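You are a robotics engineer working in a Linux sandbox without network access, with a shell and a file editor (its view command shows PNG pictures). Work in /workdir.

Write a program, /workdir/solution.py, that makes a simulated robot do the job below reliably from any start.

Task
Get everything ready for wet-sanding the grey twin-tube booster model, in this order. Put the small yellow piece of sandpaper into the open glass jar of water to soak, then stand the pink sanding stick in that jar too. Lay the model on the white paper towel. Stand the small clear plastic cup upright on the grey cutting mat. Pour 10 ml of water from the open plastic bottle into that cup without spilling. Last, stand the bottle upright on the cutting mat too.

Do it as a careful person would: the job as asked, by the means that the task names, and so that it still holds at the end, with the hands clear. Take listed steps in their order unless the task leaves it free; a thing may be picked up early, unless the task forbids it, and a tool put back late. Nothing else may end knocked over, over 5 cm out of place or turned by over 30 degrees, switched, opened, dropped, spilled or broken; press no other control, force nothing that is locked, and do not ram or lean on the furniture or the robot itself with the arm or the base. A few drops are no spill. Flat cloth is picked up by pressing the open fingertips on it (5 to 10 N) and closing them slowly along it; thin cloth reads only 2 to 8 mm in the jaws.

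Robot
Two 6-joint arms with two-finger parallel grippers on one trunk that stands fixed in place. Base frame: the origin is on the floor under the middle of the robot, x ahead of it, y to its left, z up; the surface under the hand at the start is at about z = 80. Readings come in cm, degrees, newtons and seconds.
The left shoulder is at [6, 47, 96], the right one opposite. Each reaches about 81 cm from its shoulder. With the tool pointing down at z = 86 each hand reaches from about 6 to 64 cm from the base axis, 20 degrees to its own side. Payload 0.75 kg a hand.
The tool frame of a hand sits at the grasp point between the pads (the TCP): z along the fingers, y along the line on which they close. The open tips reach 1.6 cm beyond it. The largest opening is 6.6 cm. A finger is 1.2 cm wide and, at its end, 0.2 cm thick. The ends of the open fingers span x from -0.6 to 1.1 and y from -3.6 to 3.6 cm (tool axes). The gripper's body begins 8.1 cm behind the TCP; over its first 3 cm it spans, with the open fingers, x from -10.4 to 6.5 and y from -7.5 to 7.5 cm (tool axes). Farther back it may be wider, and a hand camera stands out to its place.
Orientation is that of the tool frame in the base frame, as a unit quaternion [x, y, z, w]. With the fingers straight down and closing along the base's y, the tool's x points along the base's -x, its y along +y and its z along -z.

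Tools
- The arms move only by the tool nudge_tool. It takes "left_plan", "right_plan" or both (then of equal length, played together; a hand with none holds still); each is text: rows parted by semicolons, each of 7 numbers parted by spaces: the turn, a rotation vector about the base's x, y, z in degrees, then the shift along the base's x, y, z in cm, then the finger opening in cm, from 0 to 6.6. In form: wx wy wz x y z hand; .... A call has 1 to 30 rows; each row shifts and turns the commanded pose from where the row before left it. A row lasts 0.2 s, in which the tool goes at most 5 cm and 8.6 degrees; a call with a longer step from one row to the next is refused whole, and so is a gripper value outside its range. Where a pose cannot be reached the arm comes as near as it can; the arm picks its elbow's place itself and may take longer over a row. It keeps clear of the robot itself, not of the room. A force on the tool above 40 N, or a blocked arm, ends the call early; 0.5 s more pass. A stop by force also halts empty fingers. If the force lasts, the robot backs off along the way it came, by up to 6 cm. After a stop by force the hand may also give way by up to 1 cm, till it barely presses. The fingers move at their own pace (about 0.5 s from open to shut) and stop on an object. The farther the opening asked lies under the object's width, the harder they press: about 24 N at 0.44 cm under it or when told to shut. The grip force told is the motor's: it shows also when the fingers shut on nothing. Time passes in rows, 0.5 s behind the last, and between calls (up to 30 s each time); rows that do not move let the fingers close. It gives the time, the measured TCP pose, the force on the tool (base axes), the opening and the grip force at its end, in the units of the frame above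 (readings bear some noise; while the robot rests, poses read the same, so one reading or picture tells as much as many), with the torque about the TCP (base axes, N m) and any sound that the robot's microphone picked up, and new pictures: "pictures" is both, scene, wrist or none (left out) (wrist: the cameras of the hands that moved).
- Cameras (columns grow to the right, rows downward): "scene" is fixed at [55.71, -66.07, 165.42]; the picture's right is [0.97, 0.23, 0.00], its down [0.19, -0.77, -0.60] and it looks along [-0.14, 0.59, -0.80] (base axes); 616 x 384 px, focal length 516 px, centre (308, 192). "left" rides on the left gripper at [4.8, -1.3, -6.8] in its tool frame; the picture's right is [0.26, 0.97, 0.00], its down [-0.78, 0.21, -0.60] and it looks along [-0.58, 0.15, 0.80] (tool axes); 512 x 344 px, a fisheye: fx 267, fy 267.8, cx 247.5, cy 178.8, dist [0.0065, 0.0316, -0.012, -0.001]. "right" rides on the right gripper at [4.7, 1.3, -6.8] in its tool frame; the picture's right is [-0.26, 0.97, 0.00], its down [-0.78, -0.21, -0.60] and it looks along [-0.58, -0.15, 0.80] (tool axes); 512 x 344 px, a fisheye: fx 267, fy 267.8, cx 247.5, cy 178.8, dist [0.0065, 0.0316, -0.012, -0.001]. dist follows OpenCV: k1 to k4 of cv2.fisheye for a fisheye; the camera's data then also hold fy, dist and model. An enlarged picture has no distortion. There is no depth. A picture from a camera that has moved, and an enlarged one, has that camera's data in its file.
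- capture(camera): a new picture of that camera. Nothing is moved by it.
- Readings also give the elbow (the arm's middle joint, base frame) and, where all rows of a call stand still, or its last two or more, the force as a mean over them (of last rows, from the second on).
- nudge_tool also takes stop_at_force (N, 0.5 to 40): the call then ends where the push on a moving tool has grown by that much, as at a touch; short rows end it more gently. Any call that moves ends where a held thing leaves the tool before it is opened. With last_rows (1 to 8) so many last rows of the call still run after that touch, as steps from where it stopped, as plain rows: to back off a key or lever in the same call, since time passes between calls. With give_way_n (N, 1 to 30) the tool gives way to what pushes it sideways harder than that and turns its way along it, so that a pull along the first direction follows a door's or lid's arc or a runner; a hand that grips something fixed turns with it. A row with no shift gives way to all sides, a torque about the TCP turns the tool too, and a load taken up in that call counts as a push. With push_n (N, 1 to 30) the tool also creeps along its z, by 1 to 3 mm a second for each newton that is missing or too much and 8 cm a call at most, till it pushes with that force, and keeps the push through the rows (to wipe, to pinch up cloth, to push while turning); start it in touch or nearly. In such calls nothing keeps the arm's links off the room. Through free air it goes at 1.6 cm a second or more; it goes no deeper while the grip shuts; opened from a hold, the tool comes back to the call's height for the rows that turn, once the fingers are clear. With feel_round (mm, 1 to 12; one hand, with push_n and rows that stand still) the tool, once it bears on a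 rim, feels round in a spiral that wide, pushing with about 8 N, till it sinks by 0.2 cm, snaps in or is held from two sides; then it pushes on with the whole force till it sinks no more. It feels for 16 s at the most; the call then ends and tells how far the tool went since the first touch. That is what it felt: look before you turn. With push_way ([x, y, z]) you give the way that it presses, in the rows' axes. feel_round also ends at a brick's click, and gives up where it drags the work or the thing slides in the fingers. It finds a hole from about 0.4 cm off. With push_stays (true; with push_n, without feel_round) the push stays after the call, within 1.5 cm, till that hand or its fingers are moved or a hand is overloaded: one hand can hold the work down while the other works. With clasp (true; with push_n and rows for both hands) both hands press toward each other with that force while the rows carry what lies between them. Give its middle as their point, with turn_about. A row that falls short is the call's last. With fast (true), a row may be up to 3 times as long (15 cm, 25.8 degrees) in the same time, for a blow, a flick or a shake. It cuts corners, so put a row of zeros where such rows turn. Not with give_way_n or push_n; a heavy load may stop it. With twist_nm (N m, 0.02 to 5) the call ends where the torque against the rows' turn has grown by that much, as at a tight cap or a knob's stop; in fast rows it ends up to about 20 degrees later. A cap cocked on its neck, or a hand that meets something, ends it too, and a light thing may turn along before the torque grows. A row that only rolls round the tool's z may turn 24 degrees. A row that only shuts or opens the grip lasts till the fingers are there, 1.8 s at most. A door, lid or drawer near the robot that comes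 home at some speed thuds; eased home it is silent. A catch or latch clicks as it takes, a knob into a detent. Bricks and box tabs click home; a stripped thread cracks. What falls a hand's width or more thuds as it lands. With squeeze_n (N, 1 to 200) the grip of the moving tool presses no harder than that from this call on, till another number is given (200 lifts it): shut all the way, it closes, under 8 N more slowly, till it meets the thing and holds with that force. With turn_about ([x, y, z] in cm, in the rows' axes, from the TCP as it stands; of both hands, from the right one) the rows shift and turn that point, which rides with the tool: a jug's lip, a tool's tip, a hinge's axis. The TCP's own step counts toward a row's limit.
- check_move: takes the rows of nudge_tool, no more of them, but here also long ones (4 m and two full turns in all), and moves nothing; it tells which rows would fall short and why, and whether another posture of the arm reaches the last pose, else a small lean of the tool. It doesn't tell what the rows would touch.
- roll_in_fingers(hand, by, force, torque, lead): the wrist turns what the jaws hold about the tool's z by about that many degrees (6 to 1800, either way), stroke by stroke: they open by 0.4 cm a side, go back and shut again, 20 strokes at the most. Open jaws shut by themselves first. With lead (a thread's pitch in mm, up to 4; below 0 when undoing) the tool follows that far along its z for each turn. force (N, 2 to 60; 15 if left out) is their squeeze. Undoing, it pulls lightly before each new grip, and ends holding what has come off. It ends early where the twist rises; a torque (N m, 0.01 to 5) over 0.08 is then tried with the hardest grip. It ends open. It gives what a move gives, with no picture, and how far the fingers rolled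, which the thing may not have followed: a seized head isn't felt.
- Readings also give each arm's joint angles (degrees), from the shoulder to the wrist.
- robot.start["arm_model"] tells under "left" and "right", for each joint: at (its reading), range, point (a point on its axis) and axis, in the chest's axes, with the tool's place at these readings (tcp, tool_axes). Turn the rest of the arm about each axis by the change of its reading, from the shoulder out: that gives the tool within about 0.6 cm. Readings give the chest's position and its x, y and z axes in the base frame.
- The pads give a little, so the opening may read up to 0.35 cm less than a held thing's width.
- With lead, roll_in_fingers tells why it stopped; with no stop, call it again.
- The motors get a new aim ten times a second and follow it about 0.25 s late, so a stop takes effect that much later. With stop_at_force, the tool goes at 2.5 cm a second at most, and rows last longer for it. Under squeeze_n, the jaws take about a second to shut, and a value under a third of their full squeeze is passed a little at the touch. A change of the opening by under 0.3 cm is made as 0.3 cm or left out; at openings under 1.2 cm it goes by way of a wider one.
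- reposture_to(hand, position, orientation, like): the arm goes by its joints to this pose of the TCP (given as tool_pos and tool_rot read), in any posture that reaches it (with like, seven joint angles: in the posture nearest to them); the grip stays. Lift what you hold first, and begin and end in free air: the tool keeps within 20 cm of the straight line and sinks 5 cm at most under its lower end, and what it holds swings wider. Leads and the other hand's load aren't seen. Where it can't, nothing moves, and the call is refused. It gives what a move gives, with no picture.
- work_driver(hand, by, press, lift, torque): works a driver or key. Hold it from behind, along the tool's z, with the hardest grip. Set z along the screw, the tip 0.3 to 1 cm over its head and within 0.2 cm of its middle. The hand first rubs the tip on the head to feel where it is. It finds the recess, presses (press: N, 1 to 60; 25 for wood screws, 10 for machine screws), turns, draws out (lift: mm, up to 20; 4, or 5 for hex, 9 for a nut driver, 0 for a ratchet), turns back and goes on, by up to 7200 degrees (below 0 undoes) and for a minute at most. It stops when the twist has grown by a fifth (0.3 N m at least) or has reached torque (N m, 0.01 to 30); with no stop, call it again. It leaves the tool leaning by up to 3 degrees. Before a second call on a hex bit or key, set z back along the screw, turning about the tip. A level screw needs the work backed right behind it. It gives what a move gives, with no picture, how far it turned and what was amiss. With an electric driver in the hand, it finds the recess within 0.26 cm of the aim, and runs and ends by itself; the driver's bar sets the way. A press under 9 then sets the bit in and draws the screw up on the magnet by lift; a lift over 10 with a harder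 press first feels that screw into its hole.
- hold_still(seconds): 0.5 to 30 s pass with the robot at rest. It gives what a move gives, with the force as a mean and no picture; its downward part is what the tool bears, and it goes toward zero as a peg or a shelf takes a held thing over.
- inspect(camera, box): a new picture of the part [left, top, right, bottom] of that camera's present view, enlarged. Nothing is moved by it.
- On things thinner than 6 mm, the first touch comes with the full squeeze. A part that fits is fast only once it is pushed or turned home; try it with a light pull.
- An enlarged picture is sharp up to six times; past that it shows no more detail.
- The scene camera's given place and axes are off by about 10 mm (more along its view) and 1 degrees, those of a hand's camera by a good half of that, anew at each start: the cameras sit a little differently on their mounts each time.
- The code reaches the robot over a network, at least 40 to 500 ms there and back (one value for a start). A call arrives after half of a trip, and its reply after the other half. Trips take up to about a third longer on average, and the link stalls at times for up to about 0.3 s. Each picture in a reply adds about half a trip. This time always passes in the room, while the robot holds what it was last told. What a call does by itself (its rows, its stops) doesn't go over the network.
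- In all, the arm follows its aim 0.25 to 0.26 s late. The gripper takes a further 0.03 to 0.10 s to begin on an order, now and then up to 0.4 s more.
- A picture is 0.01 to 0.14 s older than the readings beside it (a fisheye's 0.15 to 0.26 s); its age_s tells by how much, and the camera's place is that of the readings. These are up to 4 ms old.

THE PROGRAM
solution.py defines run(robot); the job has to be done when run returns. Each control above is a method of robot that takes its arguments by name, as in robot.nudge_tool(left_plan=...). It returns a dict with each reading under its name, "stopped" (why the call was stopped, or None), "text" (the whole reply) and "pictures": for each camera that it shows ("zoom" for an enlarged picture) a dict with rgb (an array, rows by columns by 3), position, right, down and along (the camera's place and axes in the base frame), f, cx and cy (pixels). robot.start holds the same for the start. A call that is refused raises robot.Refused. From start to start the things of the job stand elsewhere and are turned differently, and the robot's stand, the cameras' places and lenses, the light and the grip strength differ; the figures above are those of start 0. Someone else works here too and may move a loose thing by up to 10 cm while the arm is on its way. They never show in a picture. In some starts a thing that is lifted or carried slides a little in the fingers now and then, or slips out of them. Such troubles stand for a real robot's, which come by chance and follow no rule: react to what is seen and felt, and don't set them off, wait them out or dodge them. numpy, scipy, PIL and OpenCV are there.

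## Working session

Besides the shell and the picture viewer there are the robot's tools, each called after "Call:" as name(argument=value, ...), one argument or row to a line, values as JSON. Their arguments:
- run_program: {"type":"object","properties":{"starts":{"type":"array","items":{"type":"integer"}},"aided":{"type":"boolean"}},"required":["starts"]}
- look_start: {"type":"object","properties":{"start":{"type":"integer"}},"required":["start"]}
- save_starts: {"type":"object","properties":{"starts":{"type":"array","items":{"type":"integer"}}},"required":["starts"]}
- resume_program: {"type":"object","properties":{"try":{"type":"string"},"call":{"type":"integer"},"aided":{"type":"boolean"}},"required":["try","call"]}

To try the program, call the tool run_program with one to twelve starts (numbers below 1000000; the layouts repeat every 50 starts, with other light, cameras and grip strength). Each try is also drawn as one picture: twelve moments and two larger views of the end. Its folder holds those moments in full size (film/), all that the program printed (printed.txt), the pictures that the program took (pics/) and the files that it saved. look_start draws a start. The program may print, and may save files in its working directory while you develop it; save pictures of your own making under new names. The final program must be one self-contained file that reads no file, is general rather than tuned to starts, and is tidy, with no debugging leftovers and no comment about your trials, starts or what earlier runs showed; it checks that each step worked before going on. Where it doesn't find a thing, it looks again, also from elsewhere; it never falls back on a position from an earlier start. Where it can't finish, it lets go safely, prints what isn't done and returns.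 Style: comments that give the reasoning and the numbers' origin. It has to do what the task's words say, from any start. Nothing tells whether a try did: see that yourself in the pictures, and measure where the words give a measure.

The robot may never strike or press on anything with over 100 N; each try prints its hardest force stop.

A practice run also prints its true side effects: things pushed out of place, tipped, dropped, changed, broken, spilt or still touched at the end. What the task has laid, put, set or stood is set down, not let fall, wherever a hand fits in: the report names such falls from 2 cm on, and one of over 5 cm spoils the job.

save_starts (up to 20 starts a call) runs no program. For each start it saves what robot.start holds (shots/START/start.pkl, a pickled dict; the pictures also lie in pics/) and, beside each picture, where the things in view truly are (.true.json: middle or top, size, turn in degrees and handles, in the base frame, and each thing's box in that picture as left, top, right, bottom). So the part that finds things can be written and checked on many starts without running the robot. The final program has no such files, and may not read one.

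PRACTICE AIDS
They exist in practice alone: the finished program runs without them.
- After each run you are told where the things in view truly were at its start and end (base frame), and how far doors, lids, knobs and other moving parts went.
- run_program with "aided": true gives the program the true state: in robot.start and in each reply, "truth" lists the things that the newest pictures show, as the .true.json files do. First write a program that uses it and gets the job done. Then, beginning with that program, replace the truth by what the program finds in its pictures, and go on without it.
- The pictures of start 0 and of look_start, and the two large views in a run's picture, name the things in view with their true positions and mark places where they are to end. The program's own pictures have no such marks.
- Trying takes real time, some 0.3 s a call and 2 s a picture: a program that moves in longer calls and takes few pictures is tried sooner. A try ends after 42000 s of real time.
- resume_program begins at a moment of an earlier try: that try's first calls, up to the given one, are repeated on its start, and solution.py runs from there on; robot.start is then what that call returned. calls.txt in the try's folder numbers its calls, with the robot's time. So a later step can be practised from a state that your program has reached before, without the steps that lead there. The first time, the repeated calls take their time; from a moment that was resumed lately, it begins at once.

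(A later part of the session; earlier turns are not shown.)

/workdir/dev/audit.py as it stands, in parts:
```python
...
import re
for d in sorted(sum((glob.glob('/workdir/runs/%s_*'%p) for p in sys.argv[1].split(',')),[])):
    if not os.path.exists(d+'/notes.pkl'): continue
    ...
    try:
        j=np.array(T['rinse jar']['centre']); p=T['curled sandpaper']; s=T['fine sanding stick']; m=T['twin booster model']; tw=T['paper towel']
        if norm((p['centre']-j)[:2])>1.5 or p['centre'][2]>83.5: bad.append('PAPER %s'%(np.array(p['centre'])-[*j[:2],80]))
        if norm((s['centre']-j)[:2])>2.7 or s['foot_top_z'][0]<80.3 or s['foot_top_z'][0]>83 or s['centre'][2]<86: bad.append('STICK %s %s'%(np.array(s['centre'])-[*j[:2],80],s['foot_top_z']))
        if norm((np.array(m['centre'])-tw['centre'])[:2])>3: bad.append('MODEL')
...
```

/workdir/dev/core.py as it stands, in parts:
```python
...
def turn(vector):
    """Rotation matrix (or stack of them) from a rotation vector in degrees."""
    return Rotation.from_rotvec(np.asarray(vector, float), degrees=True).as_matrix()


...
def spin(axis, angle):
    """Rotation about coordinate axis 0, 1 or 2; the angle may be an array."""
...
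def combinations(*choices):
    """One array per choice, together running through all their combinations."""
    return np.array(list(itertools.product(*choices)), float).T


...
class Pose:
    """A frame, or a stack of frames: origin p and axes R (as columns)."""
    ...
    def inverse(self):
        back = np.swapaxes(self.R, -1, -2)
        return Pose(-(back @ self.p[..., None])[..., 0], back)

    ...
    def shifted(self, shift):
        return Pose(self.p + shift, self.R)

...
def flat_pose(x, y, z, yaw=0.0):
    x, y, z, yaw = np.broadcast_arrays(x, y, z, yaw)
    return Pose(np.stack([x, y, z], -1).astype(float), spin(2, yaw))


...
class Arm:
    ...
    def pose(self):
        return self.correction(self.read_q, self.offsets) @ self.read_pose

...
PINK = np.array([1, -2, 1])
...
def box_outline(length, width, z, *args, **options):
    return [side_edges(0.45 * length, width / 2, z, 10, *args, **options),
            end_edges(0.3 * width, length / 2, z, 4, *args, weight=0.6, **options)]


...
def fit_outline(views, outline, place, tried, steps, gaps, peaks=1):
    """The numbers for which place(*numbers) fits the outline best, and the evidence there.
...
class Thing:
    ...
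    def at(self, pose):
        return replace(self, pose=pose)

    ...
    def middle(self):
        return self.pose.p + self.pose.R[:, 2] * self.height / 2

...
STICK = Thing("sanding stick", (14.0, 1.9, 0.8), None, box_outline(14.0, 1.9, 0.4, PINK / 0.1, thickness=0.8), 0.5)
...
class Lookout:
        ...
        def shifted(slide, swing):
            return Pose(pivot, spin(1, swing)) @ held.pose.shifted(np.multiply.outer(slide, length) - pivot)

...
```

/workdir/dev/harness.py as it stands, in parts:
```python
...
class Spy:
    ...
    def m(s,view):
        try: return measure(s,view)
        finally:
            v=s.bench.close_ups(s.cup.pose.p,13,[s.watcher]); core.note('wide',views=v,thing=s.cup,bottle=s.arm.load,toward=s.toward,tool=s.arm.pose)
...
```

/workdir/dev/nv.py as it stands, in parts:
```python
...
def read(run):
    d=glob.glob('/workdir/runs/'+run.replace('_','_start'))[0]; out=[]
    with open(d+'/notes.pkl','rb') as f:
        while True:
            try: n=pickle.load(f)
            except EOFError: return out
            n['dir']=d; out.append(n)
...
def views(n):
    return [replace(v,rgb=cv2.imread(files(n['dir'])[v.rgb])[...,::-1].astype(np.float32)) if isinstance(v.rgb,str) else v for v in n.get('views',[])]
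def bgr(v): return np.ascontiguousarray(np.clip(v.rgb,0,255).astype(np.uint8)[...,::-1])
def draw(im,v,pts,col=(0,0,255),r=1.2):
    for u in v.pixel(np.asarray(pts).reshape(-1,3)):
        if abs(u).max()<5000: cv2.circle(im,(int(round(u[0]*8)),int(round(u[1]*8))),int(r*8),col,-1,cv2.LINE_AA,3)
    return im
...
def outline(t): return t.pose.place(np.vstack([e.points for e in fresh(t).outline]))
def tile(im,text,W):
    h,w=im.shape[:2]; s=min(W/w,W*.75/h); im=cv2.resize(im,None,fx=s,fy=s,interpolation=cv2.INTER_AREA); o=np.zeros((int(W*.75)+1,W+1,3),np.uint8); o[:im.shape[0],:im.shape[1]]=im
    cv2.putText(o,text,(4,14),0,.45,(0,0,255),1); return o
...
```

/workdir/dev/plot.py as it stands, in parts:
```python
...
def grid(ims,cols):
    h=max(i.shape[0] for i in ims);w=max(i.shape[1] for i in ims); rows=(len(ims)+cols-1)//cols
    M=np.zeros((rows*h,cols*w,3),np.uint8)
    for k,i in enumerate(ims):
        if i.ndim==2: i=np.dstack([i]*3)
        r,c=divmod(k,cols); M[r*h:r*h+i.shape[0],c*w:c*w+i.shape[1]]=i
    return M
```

```bash
cd /workdir/dev; cat > v5.py <<'EOF'
from nv import *
for d in sorted(sum((glob.glob('/workdir/runs/%s_*'%p) for p in '031,032,035,044,045'.split(',')),[])):
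    run=d.split('/')[-1].replace('start',''); ns=read(run); o=''
    for i,n in enumerate(ns):
        if n['tag']=='gauge' and n['name']=='sanding stick':
            s=n['truth']['fine sanding stick']; t=n['thing']; ext=s['foot_top_z'][1]-s['foot_top_z'][0]
            a=np.arange(0,86,.2); true=a[np.abs(14*np.sin(np.radians(a))+.8*np.cos(np.radians(a))-ext).argmin()]
            sl=lambda t:np.degrees(np.arcsin(abs(t.pose.R[2,0])))
            tool=[m for m in ns[:i] if m['tag']=='held'][-1]['tool']
            o+=' | %.2f>%.2f %s slope %.0f>%.0f true %.0f dz %.1f'%(n['before'],n['moved'][1],n['best'].round(1),sl(t),sl(n['moved'][0]),true,s['centre'][2]-t.middle[2])
            if sl(t)>30: o+=' hand %.0f'%np.degrees(np.arccos(-tool.R[2,2]))
    print(run,o)
EOF
python3 v5.py
```

```text
031_15  | 0.76>0.80 [-0.1 -0.4] slope 0>1 true 0 dz 0.1 | 0.81>0.83 [0.  0.4] slope 65>65 true 66 dz 0.0 hand 41
031_19  | 0.51>0.59 [ 0.2 -0.5] slope 0>0 true 0 dz 0.1 | 0.70>0.71 [ 0.1 -0.8] slope 66>67 true 67 dz -0.1 hand 74
031_2  | 0.65>0.77 [-0.2  0.4] slope 0>0 true 0 dz 0.0 | 0.62>0.69 [0.2 0.8] slope 66>65 true 66 dz 0.0 hand 46
031_21  | 0.60>0.60 [0. 0.] slope 0>0 true 0 dz 0.0 | 0.24>0.72 [-0.4  5.6] slope 66>72 true 71 dz -0.2 hand 61
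031_25 
031_26  | 0.71>0.73 [0.1 0.4] slope 0>0 true 0 dz 0.0 | 0.46>0.65 [0.2 2. ] slope 65>67 true 67 dz -0.2 hand 45
031_27  | 0.61>0.67 [-0.1  1.5] slope 0>2 true 0 dz -0.0 | 0.55>0.66 [0.1 3.6] slope 66>69 true 70 dz -0.1 hand 36
031_30  | 0.38>0.39 [ 0.  -0.4] slope 0>0 true 0 dz 0.0 | 0.40>0.47 [-0.2 -0.4] slope 66>67 true 67 dz -0.2 hand 74
031_32  | 0.64>0.71 [0.2 1.2] slope 0>1 true 0 dz 0.1 | 0.47>0.47 [ 0.  -0.7] slope 66>65 true 65 dz -0.1 hand 41
031_33  | 0.67>0.70 [-0.1  1.1] slope 0>1 true 0 dz 0.1 | 0.75>0.77 [ 0.1 -0.4] slope 66>65 true 66 dz -0.1 hand 55
031_34  | 0.65>0.70 [0.2 0. ] slope 0>0 true 0 dz 0.0 | 0.34>0.35 [0.1 0.3] slope 66>66 true 65 dz -0.2 hand 41
031_57  | 0.85>0.91 [-0.1 -0.4] slope 0>0 true 0 dz 0.1 | 0.94>0.94 [0.1 0.4] slope 66>66 true 66 dz 0.0 hand 56
032_69  | 0.16>0.44 [-1.6  7.7] slope 0>8 true 0 dz 0.0 | 0.10>0.25 [ 0.2 -1.9] slope 66>68 true 68 dz -0.3 hand 74
032_70  | 0.67>0.70 [ 0.  -0.8] slope 0>1 true 0 dz -0.0 | 0.55>0.55 [0. 0.] slope 66>66 true 66 dz -0.1 hand 51
032_71  | 0.68>0.69 [ 0.  -0.5] slope 0>0 true 0 dz 0.1 | 0.60>0.65 [-0.1  0.4] slope 65>66 true 66 dz 0.2 hand 60
032_72  | 0.14>0.28 [-0.1 -3.5] slope 0>4 true 0 dz -0.1 | 0.13>0.23 [0.2 5.5] slope 66>71 true 65 dz -0.1 hand 51
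032_73  | 0.50>0.62 [ 0.3 -0.8] slope 0>1 true 0 dz 0.1 | 0.53>0.56 [-0.3  0.7] slope 66>66 true 67 dz 0.0 hand 56
032_74  | 0.67>0.71 [ 0.1 -0.4] slope 0>0 true 0 dz 0.1 | 0.45>0.47 [-0.1  0.5] slope 66>66 true 66 dz 0.0 hand 40
032_75  | 0.34>0.51 [-0.3 -4.9] slope 0>5 true 0 dz 0.0 | 0.47>0.48 [0.  2.6] slope 66>63 true 61 dz 0.3 hand 51
032_76  | 0.45>0.67 [ 0.2 -0.4] slope 1>0 true 0 dz 0.1 | 0.54>0.60 [0.2 4. ] slope 66>70 true 70 dz -0.3 hand 46
032_78  | 0.73>0.77 [0.1 0.3] slope 1>0 true 0 dz 0.1 | 0.60>0.72 [-0.2 -2.8] slope 66>69 true 66 dz 0.1 hand 46
032_80  | 0.34>0.54 [-0.3 -1.9] slope 0>1 true 0 dz 0.1 | 0.34>0.44 [0.2 1.6] slope 66>64 true 65 dz 0.1 hand 76
032_81  | 0.57>0.60 [-0.1  0. ] slope 0>0 true 0 dz -0.0 | 0.14>0.42 [0.2 7.6] slope 66>59 true 60 dz 0.2 hand 74
032_84  | 0.41>0.60 [0.  3.5] slope 1>4 true 1 dz -0.0 | 0.30>0.61 [-0.5 -2.8] slope 66>63 true 63 dz -0.1 hand 37
035_101  | 0.73>0.80 [0.1 0. ] slope 0>0 true 0 dz 0.1 | 0.44>0.64 [0.2 2.3] slope 66>68 true 67 dz -0.2 hand 46
035_102  | 0.29>0.64 [-0.   1.5] slope 0>1 true 0 dz 0.0 | 0.78>0.81 [ 0.1 -0.4] slope 66>66 true 67 dz -0.1 hand 47
035_104  | 0.37>0.41 [-0.   0.8] slope 0>1 true 0 dz 0.1 | 0.28>0.35 [-0.3 -1.1] slope 66>67 true 66 dz -0.1 hand 74
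035_105  | 0.46>0.48 [-0.1  0. ] slope 0>0 true 0 dz 0.1 | 0.59>0.61 [-0.1 -0.4] slope 65>65 true 65 dz -0.1 hand 25
035_108  | 0.38>0.50 [-0.2  2.4] slope 1>3 true 1 dz -0.0 | 0.28>0.34 [ 0. -2.] slope 66>64 true 64 dz -0.4 hand 33
035_113  | 0.60>0.79 [ 0.2 -0.4] slope 1>0 true 0 dz 0.1 | 0.72>0.74 [0.1 0. ] slope 65>65 true 66 dz -0.1 hand 40
035_117  | 0.36>0.47 [-0.2  3.1] slope 0>4 true 0 dz 0.0 | 0.46>0.50 [0.2 0. ] slope 66>66 true 66 dz 0.0 hand 36
035_119  | 0.38>0.48 [-0.2  0.7] slope 0>1 true 0 dz 0.1 | 0.02>0.23 [-0.5 -2. ] slope 67>69 true 68 dz -0.4 hand 73
035_127  | 0.60>0.67 [-0.2 -0. ] slope 0>0 true 0 dz 0.1 | 0.60>0.61 [-0.  -0.4] slope 65>65 true 65 dz -0.0 hand 45
035_129  | 0.68>0.69 [0.1 0.4] slope 0>1 true 0 dz 0.1 | 0.68>0.68 [-0.  -0.1] slope 66>66 true 66 dz -0.0 hand 41
035_132  | 0.77>0.77 [0. 0.] slope 0>0 true 0 dz 0.1 | 0.68>0.73 [ 0.2 -0. ] slope 66>66 true 66 dz -0.1 hand 45
035_133  | 0.76>0.78 [0.1 0.4] slope 0>1 true 0 dz 0.1 | 0.97>0.97 [ 0. -0.] slope 66>66 true 65 dz -0.1 hand 56
044_101  | 0.43>0.76 [0.3 0.8] slope 0>1 true 0 dz 0.1 | 0.66>0.77 [-0.1 -1.2] slope 65>64 true 65 dz 0.1 hand 44
044_102  | 0.60>0.60 [ 0.  -0.4] slope 0>1 true 0 dz -0.0 | 0.22>0.53 [ -0.4 -10.8] slope 66>55 true 67 dz -0.0 hand 89 | 0.45>0.47 [0.1 0. ] slope 66>66 true 77 dz -0.2 hand 78 | 0.13>0.41 [ 3.3 -9. ] slope 66>56 true 83 dz 6.0 hand 78
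044_104  | 0.40>0.49 [-0.2  1.2] slope 0>1 true 0 dz 0.0 | 0.37>0.45 [-0.1  1.3] slope 65>64 true 66 dz -0.2 hand 74
044_105  | 0.49>0.49 [-0.  0.] slope 0>0 true 0 dz 0.0 | 0.54>0.55 [ 0.1 -0.4] slope 65>65 true 65 dz 0.1 hand 25
044_108  | 0.45>0.60 [-0.1  2. ] slope 1>3 true 1 dz 0.0 | 0.39>0.48 [-0.1 -1.3] slope 66>65 true 64 dz -0.3 hand 33
044_113  | 0.65>0.73 [0.2 0.4] slope 0>1 true 0 dz 0.1 | 0.52>0.54 [0.  0.7] slope 65>66 true 65 dz -0.2 hand 40
044_117  | 0.48>0.58 [0.  2.8] slope 0>3 true 0 dz 0.0 | 0.33>0.52 [0.1 2.7] slope 66>69 true 68 dz -0.1 hand 33
044_119  | 0.38>0.56 [-0.2  0.7] slope 0>1 true 0 dz 0.0 | 0.27>0.53 [-0.3 -2.4] slope 67>69 true 68 dz -0.3 hand 73
044_127  | 0.59>0.62 [-0.1 -0.1] slope 0>0 true 0 dz 0.0 | 0.42>0.52 [-0.2 -0.8] slope 66>65 true 66 dz -0.1 hand 40
044_129  | 0.69>0.70 [0.1 0. ] slope 0>0 true 0 dz 0.0 | 0.60>0.60 [ 0.  -0.4] slope 66>66 true 67 dz -0.1 hand 41
044_132  | 0.63>0.70 [0.2 0.8] slope 0>1 true 0 dz 0.1 | 0.41>0.57 [0.2 3.1] slope 66>69 true 66 dz -0.2 hand 40
044_133  | 0.71>0.73 [-0.   0.8] slope 0>1 true 0 dz 0.0 | 0.88>0.91 [-0.  -0.8] slope 66>65 true 66 dz 0.0 hand 56
045_151  | 0.77>0.78 [0.1 0.4] slope 1>1 true 0 dz -0.0 | 0.87>0.87 [ 0.  -0.4] slope 66>65 true 66 dz -0.0 hand 45
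045_155  | 0.49>0.56 [-0.1  1.1] slope 0>1 true 0 dz 0.1 | 0.66>0.68 [-0.1 -0.4] slope 65>65 true 66 dz -0.0 hand 25
045_156  | 0.63>0.69 [-0.1 -0.5] slope 0>0 true 0 dz 0.0 | 0.73>0.74 [ 0.  -0.4] slope 65>65 true 66 dz -0.1 hand 40
045_159  | 0.44>0.66 [-0.2  0.7] slope 0>1 true 0 dz 0.2 | 0.57>0.64 [-0.1  1.1] slope 66>67 true 66 dz -0.0 hand 25
045_161  | 0.55>0.58 [0.  0.4] slope 0>0 true 0 dz -0.0 | 0.59>0.61 [0.1 0. ] slope 65>65 true 66 dz -0.1 hand 26
045_163  | 0.73>0.77 [ 0.1 -0.5] slope 0>0 true 0 dz 0.1 | 0.57>0.57 [0.  0.3] slope 66>66 true 66 dz -0.0 hand 40
045_164  | 0.47>0.54 [ 0.  -1.7] slope 0>2 true 0 dz -0.0 | 0.52>0.58 [ 0.1 -1.5] slope 65>64 true 66 dz 0.0 hand 45
045_172  | 0.72>0.73 [-0.1 -0.1] slope 0>0 true 0 dz 0.0 | 0.61>0.69 [-0.1 -1.1] slope 65>64 true 66 dz 0.0 hand 50
045_174  | 0.66>0.68 [0.1 0. ] slope 0>0 true 0 dz 0.1 | 0.63>0.64 [0.  0.4] slope 66>67 true 65 dz -0.2 hand 41
045_179  | 0.61>0.64 [0.1 0.4] slope 0>1 true 0 dz 0.1 | 0.72>0.73 [-0.1  0.1] slope 66>66 true 66 dz -0.1 hand 36
045_180  | 0.43>0.44 [0.1 0.7] slope 0>1 true 0 dz 0.1 | 0.42>0.48 [-0.1 -0.8] slope 66>67 true 66 dz -0.2 hand 74
045_181  | 0.52>0.53 [-0.1  0. ] slope 0>0 true 1 dz 0.0 | 0.43>0.58 [0.1 2. ] slope 66>68 true 67 dz -0.1 hand 26
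```

```bash
cd /workdir/dev; cat > v6.py <<'EOF'
from nv import *
ims=[]
for d in sorted(sum((glob.glob('/workdir/runs/%s_*'%p) for p in '044,045'.split(',')),[])):
    run=d.split('/')[-1].replace('start',''); ns=read(run); o=''
    for i,n in enumerate(ns):
        if n['tag']=='gauge' and n['name']=='sanding stick':
            s=n['truth']['fine sanding stick']; t=n['thing']; ext=s['foot_top_z'][1]-s['foot_top_z'][0]
            a=np.arange(0,86,.2); true=a[np.abs(14*np.sin(np.radians(a))+.8*np.cos(np.radians(a))-ext).argmin()]
            sl=lambda P:np.degrees(np.arcsin(abs(P.R[2,0])))
            tool=[m for m in ns[:i] if m['tag']=='held'][-1]['tool']; H=tool.inverse()@t.pose; vs=views(n)
            L=H.R[:,0]; N=H.R[:,2]
            def place(slide,swing,yaw,side):
                return tool@Pose(np.multiply.outer(side,Y),spin(1,swing)@turn(np.multiply.outer(yaw,N)))@H.shifted(np.multiply.outer(slide,L))
            tried=combinations(np.arange(-4,4.1,.5),np.arange(-28,29,2),(0,),(0,)).T
            b,sure=fit_outline(vs,STICK.outline,place,tried,(1,5,5,0),(.4,.25,.12),2)
            yaw0=np.degrees(np.arcsin(H.R[1,0]*np.sign(H.R[1,1])))
            o+=' | old %.2f e%+3.0f new %.2f e%+3.0f %s yaw0 %.1f'%(n['moved'][1],sl(n['moved'][0].pose)-true,sure,sl(place(*b))-true,b[:3].round(1),yaw0)
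            if run=='044_102' or abs(sl(place(*b))-true)>3:
                v=vs[-1]; im=draw(bgr(v),v,outline(t),(0,200,0)); ims.append(tile(draw(im,v,outline(t.at(place(*b)))),run+' %d'%n['call'],600))
    print(run,o)
cv2.imwrite('m.png',grid(ims[:9],3))
EOF
python3 v6.py
```

```text
044_101  | old 0.76 e +1 new 0.77 e +1 [ 0.3  0.5 -0.7] yaw0 0.7 | old 0.77 e -1 new 0.78 e -0 [-0.1 -0.8 -0.7] yaw0 0.7
044_102  | old 0.60 e +0 new 0.69 e +3 [ 0.3 -2.6 -2.6] yaw0 0.1 | old 0.53 e-12 new 0.72 e-12 [ -0.5 -11.2   1.3] yaw0 0.1 | old 0.47 e-11 new 0.66 e-11 [0.1 0.  1.1] yaw0 0.1 | old 0.41 e-27 new 0.47 e-27 [ 3.3 -8.8  1.7] yaw0 0.1
044_104  | old 0.49 e +1 new 0.53 e +1 [-0.1  0.8 -0.8] yaw0 -0.1 | old 0.45 e -2 new 0.51 e -9 [ 0.6  8.3 -5.1] yaw0 -0.1
044_105  | old 0.49 e +0 new 0.53 e +0 [-0.2  0.4 -1.2] yaw0 0.2 | old 0.55 e -0 new 0.58 e +0 [ 0.   0.  -0.8] yaw0 0.2
044_108  | old 0.60 e +2 new 0.64 e +1 [-0.1  1.2 -1.2] yaw0 -0.2 | old 0.48 e +1 new 0.55 e +1 [-0.1 -1.3 -1.6] yaw0 -0.2
044_113  | old 0.73 e +1 new 0.74 e +0 [ 0.2  0.  -0.8] yaw0 0.3 | old 0.54 e +1 new 0.58 e +0 [ 0.1  0.  -1.2] yaw0 0.3
044_117  | old 0.58 e +3 new 0.59 e +2 [ 0.   1.4 -0.9] yaw0 0.2 | old 0.52 e +1 new 0.53 e +1 [ 0.2  2.8 -0.8] yaw0 0.2
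044_119  | old 0.56 e +1 new 0.56 e +1 [-0.3  0.3 -0.8] yaw0 0.1 | old 0.53 e +1 new 0.56 e +0 [-0.3 -2.   0.8] yaw0 0.1
044_127  | old 0.62 e +0 new 0.63 e +1 [-0.1  1.1  0.4] yaw0 -0.2 | old 0.52 e -1 new 0.55 e -0 [-0.3  0.  -0.8] yaw0 -0.2
044_129  | old 0.70 e -0 new 0.70 e +0 [0.1 0.1 0.1] yaw0 0.2 | old 0.60 e -1 new 0.61 e -1 [0.  0.  0.8] yaw0 0.2
044_132  | old 0.70 e +1 new 0.74 e +0 [ 0.1  0.  -1.6] yaw0 0.3 | old 0.57 e +3 new 0.73 e -0 [ 0.1  0.1 -2. ] yaw0 0.3
044_133  | old 0.73 e +1 new 0.73 e +0 [-0.   0.5 -0.4] yaw0 -0.1 | old 0.91 e -1 new 0.93 e -1 [-0.  -0.8 -0.4] yaw0 -0.1
045_151  | old 0.78 e +1 new 0.78 e +1 [0.1 0.4 0. ] yaw0 0.2 | old 0.87 e -0 new 0.87 e -0 [ 0.  -0.4  0. ] yaw0 0.2
045_155  | old 0.56 e +1 new 0.63 e +0 [-0.1  0.4 -0.8] yaw0 -0.1 | old 0.68 e -1 new 0.74 e -0 [-0.1  0.  -0.8] yaw0 -0.1
045_156  | old 0.69 e -0 new 0.75 e -0 [-0.1 -0.5 -0.8] yaw0 0.2 | old 0.74 e -1 new 0.74 e -1 [ 0.  -0.4  0. ] yaw0 0.2
045_159  | old 0.66 e +1 new 0.67 e +0 [-0.2  0.4 -0.4] yaw0 -0.4 | old 0.64 e +1 new 0.68 e +1 [-0.1  0.8  0.8] yaw0 -0.4
045_161  | old 0.58 e -0 new 0.59 e -0 [ 0.   0.4 -0.4] yaw0 0.2 | old 0.61 e -0 new 0.64 e -0 [ 0.1  0.  -0.4] yaw0 0.2
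045_163  | old 0.77 e -0 new 0.77 e -0 [ 0.1 -0.1  0.4] yaw0 -0.3 | old 0.57 e +0 new 0.57 e +0 [0.  0.3 0. ] yaw0 -0.3
045_164  | old 0.54 e +1 new 0.67 e +1 [-0.1 -2.  -1.6] yaw0 0.4 | old 0.58 e -2 new 0.68 e -3 [ 0.  -2.  -1.2] yaw0 0.4
045_172  | old 0.73 e +0 new 0.73 e +0 [ 0.   0.  -0.4] yaw0 -0.2 | old 0.69 e -1 new 0.70 e -1 [-0.1 -1.1 -0.4] yaw0 -0.2
045_174  | old 0.68 e -0 new 0.71 e +0 [0.1 0.5 0.8] yaw0 0.1 | old 0.64 e +2 new 0.64 e +2 [0.  0.4 0.4] yaw0 0.1
045_179  | old 0.64 e +0 new 0.69 e +2 [0.1 1.9 1.2] yaw0 0.1 | old 0.73 e +1 new 0.74 e +1 [-0.1  0.1  0.4] yaw0 0.1
045_180  | old 0.44 e +1 new 0.57 e +8 [ 0.5  7.8 -2.8] yaw0 -0.0 | old 0.48 e +1 new 0.51 e +1 [-0.2 -1.1  1.3] yaw0 -0.0
045_181  | old 0.53 e -0 new 0.60 e -0 [-0.1  0.  -0.8] yaw0 0.1 | old 0.58 e +1 new 0.64 e +1 [ 0.   2.4 -1.2] yaw0 0.1
```

View /workdir/dev/m.png

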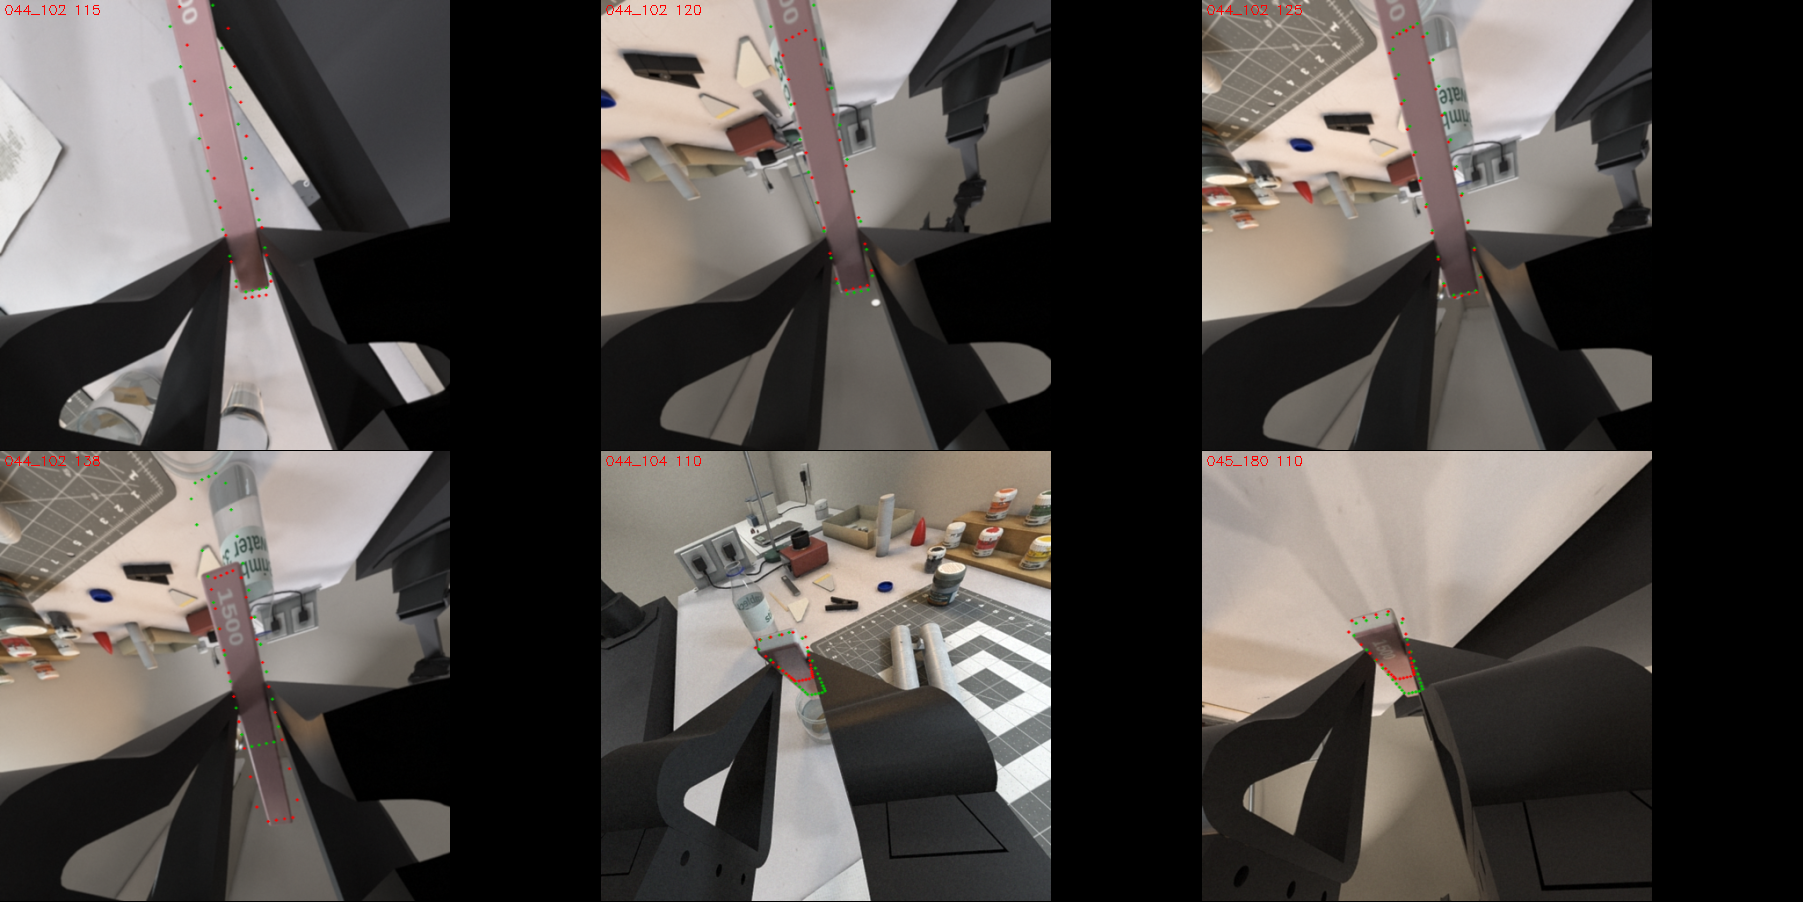

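```bash
cd /workdir/dev; cat > v7.py <<'EOF'
from nv import *
rows=[]
for d in sorted(sum((glob.glob('/workdir/runs/%s_*'%p) for p in '044,045'.split(',')),[])):
    run=d.split('/')[-1].replace('start',''); ns=read(run); o=''
    own=[n for n in ns if n['tag']=='own' and n['name']=='sanding stick' and n['views']][-2]
    g=[n for n in ns if n['tag']=='gauge' and n['name']=='sanding stick'][0]
    for n in (own,g):
        t=n['stayed'][0] if 'stayed' in n else n['thing']; vs=views(n)[-1:]; r=[]
        for w in (1.3,1.4,1.5,1.6,1.7,1.8,1.9):
            ol=box_outline(14,w,.4,PINK/.1,thickness=.8)
            b,s=fit_outline(vs,ol,lambda x,y,a:t.pose@flat_pose(x,y,0,a),(0,0,0),(1,1,10),(.25,.12,.06)); r.append(s)
        rows.append(r); o+=str(np.array(r))
    print(run,o,own['truth']['fine sanding stick']['size'])
print(np.mean(rows[::2],0),np.mean(rows[1::2],0))
EOF
python3 v7.py
```

```text
044_101 [0.44 0.46 0.46 0.46 0.55 0.65 0.66][0.39 0.4  0.44 0.47 0.44 0.39 0.38] [14.0, 1.9, 0.8]
044_102 [0.35 0.35 0.35 0.4  0.42 0.53 0.52][0.34 0.39 0.5  0.54 0.49 0.36 0.34] [14.0, 1.9, 0.8]
044_104 [0.41 0.46 0.47 0.44 0.55 0.66 0.66][0.33 0.35 0.4  0.41 0.39 0.38 0.32] [14.0, 1.9, 0.8]
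044_105 [0.49 0.49 0.5  0.51 0.66 0.74 0.7 ][0.33 0.38 0.43 0.47 0.43 0.39 0.37] [14.0, 1.9, 0.8]
044_108 [0.45 0.48 0.5  0.59 0.61 0.68 0.66][0.35 0.4  0.44 0.46 0.44 0.36 0.35] [14.0, 1.9, 0.8]
044_113 [0.41 0.43 0.46 0.51 0.56 0.65 0.63][0.35 0.36 0.4  0.46 0.47 0.42 0.4 ] [14.0, 1.9, 0.8]
044_117 [0.47 0.48 0.48 0.42 0.51 0.69 0.68][0.35 0.33 0.42 0.48 0.48 0.41 0.38] [14.0, 1.9, 0.8]
044_119 [0.38 0.4  0.43 0.42 0.54 0.66 0.66][0.31 0.32 0.34 0.39 0.44 0.41 0.37] [14.0, 1.9, 0.8]
044_127 [0.5  0.53 0.54 0.54 0.64 0.77 0.75][0.45 0.52 0.6  0.59 0.51 0.44 0.43] [14.0, 1.9, 0.8]
044_129 [0.48 0.45 0.51 0.57 0.63 0.7  0.72][0.38 0.45 0.49 0.52 0.48 0.42 0.36] [14.0, 1.9, 0.8]
044_132 [0.45 0.48 0.5  0.53 0.6  0.69 0.68][0.37 0.42 0.44 0.46 0.46 0.41 0.33] [14.0, 1.9, 0.8]
044_133 [0.46 0.48 0.46 0.51 0.61 0.71 0.71][0.41 0.45 0.47 0.51 0.51 0.45 0.37] [14.0, 1.9, 0.8]
045_151 [0.48 0.49 0.48 0.48 0.6  0.69 0.69][0.39 0.39 0.49 0.52 0.5  0.42 0.37] [14.0, 1.9, 0.8]
045_155 [0.5  0.5  0.5  0.52 0.65 0.74 0.71][0.36 0.37 0.41 0.47 0.49 0.47 0.42] [14.0, 1.9, 0.8]
045_156 [0.38 0.42 0.42 0.41 0.44 0.63 0.62][0.39 0.36 0.42 0.52 0.52 0.48 0.47] [14.0, 1.9, 0.8]
045_159 [0.48 0.49 0.49 0.5  0.61 0.73 0.71][0.35 0.37 0.45 0.53 0.5  0.41 0.39] [14.0, 1.9, 0.8]
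045_161 [0.43 0.45 0.48 0.47 0.6  0.68 0.67][0.32 0.36 0.42 0.44 0.41 0.33 0.31] [14.0, 1.9, 0.8]
045_163 [0.43 0.45 0.46 0.53 0.57 0.68 0.66][0.46 0.46 0.5  0.49 0.45 0.38 0.37] [14.0, 1.9, 0.8]
045_164 [0.39 0.41 0.42 0.43 0.43 0.6  0.66][0.3  0.33 0.36 0.42 0.46 0.44 0.43] [14.0, 1.9, 0.8]
045_172 [0.48 0.5  0.52 0.53 0.6  0.7  0.71][0.38 0.41 0.48 0.51 0.49 0.43 0.39] [14.0, 1.9, 0.8]
045_174 [0.43 0.47 0.52 0.63 0.65 0.72 0.71][0.42 0.49 0.54 0.56 0.51 0.44 0.41] [14.0, 1.9, 0.8]
045_179 [0.49 0.44 0.49 0.58 0.64 0.69 0.69][0.39 0.4  0.42 0.48 0.5  0.49 0.44] [14.0, 1.9, 0.8]
045_180 [0.47 0.5  0.5  0.51 0.65 0.73 0.69][0.4  0.42 0.47 0.49 0.42 0.4  0.34] [14.0, 1.9, 0.8]
045_181 [0.47 0.49 0.53 0.53 0.63 0.71 0.71][0.37 0.41 0.44 0.52 0.51 0.42 0.4 ] [14.0, 1.9, 0.8]
[0.45 0.46 0.48 0.5  0.58 0.68 0.68] [0.37 0.4  0.45 0.49 0.47 0.41 0.38]
```

```bash
cd /workdir; ls; wc -l src/*.py; ls dev | head -100
```

```text
dev
pics
runs
shots
solution.py
src
start0
   234 src/a_head.py
   122 src/b_mat.py
   260 src/c_arm.py
   140 src/d_sight.py
   135 src/e_things.py
   232 src/f_bench.py
   233 src/g_plan.py
   208 src/h_look.py
   152 src/i_pour.py
   313 src/j_job.py
  2029 total
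__pycache__
aid.py
audit.py
base.py
build.py
carve.py
core.py
design.py
e1.py
e2.py
e3.py
e4.py
e5.py
e6.py
ed.py
final.py
final_solution.py
fr.py
fr2.pkl
fr2.py
fr3.py
grip.py
harness.py
kin.py
lay2.py
lay3.py
layouts.py
m.png
m1.png
m2.png
mat.py
matfits.pkl
mont.py
nv.py
off.py
old
onsets.pkl
ortho.py
p1.py
p2.py
p3.py
plot.py
prof.py
q1.py
q2.py
q3.py
q4.py
q5.py
q6.py
rec.py
s1.py
s2.py
s3.py
s4.py
sv.py
t1.py
t2.py
t3.py
t3a.txt
t3b.txt
t4.py
t5.py
t6.py
t6.sh
t6_26.txt
t7.py
u1.py
u10.py
u2.py
u3.py
u4.py
u5.py
u6.py
u7.py
u8.py
u9.py
v1.py
v2.py
v3.py
v4.py
v5.py
v6.py
v7.py
views.py
w1.py
w10.py
w11.py
w12.py
w2.py
w3.py
w4.py
w5.py
w6.py
w7.py
w8.py
w9.py
wrapper.py
x1.py
x2.py
x3.py
```

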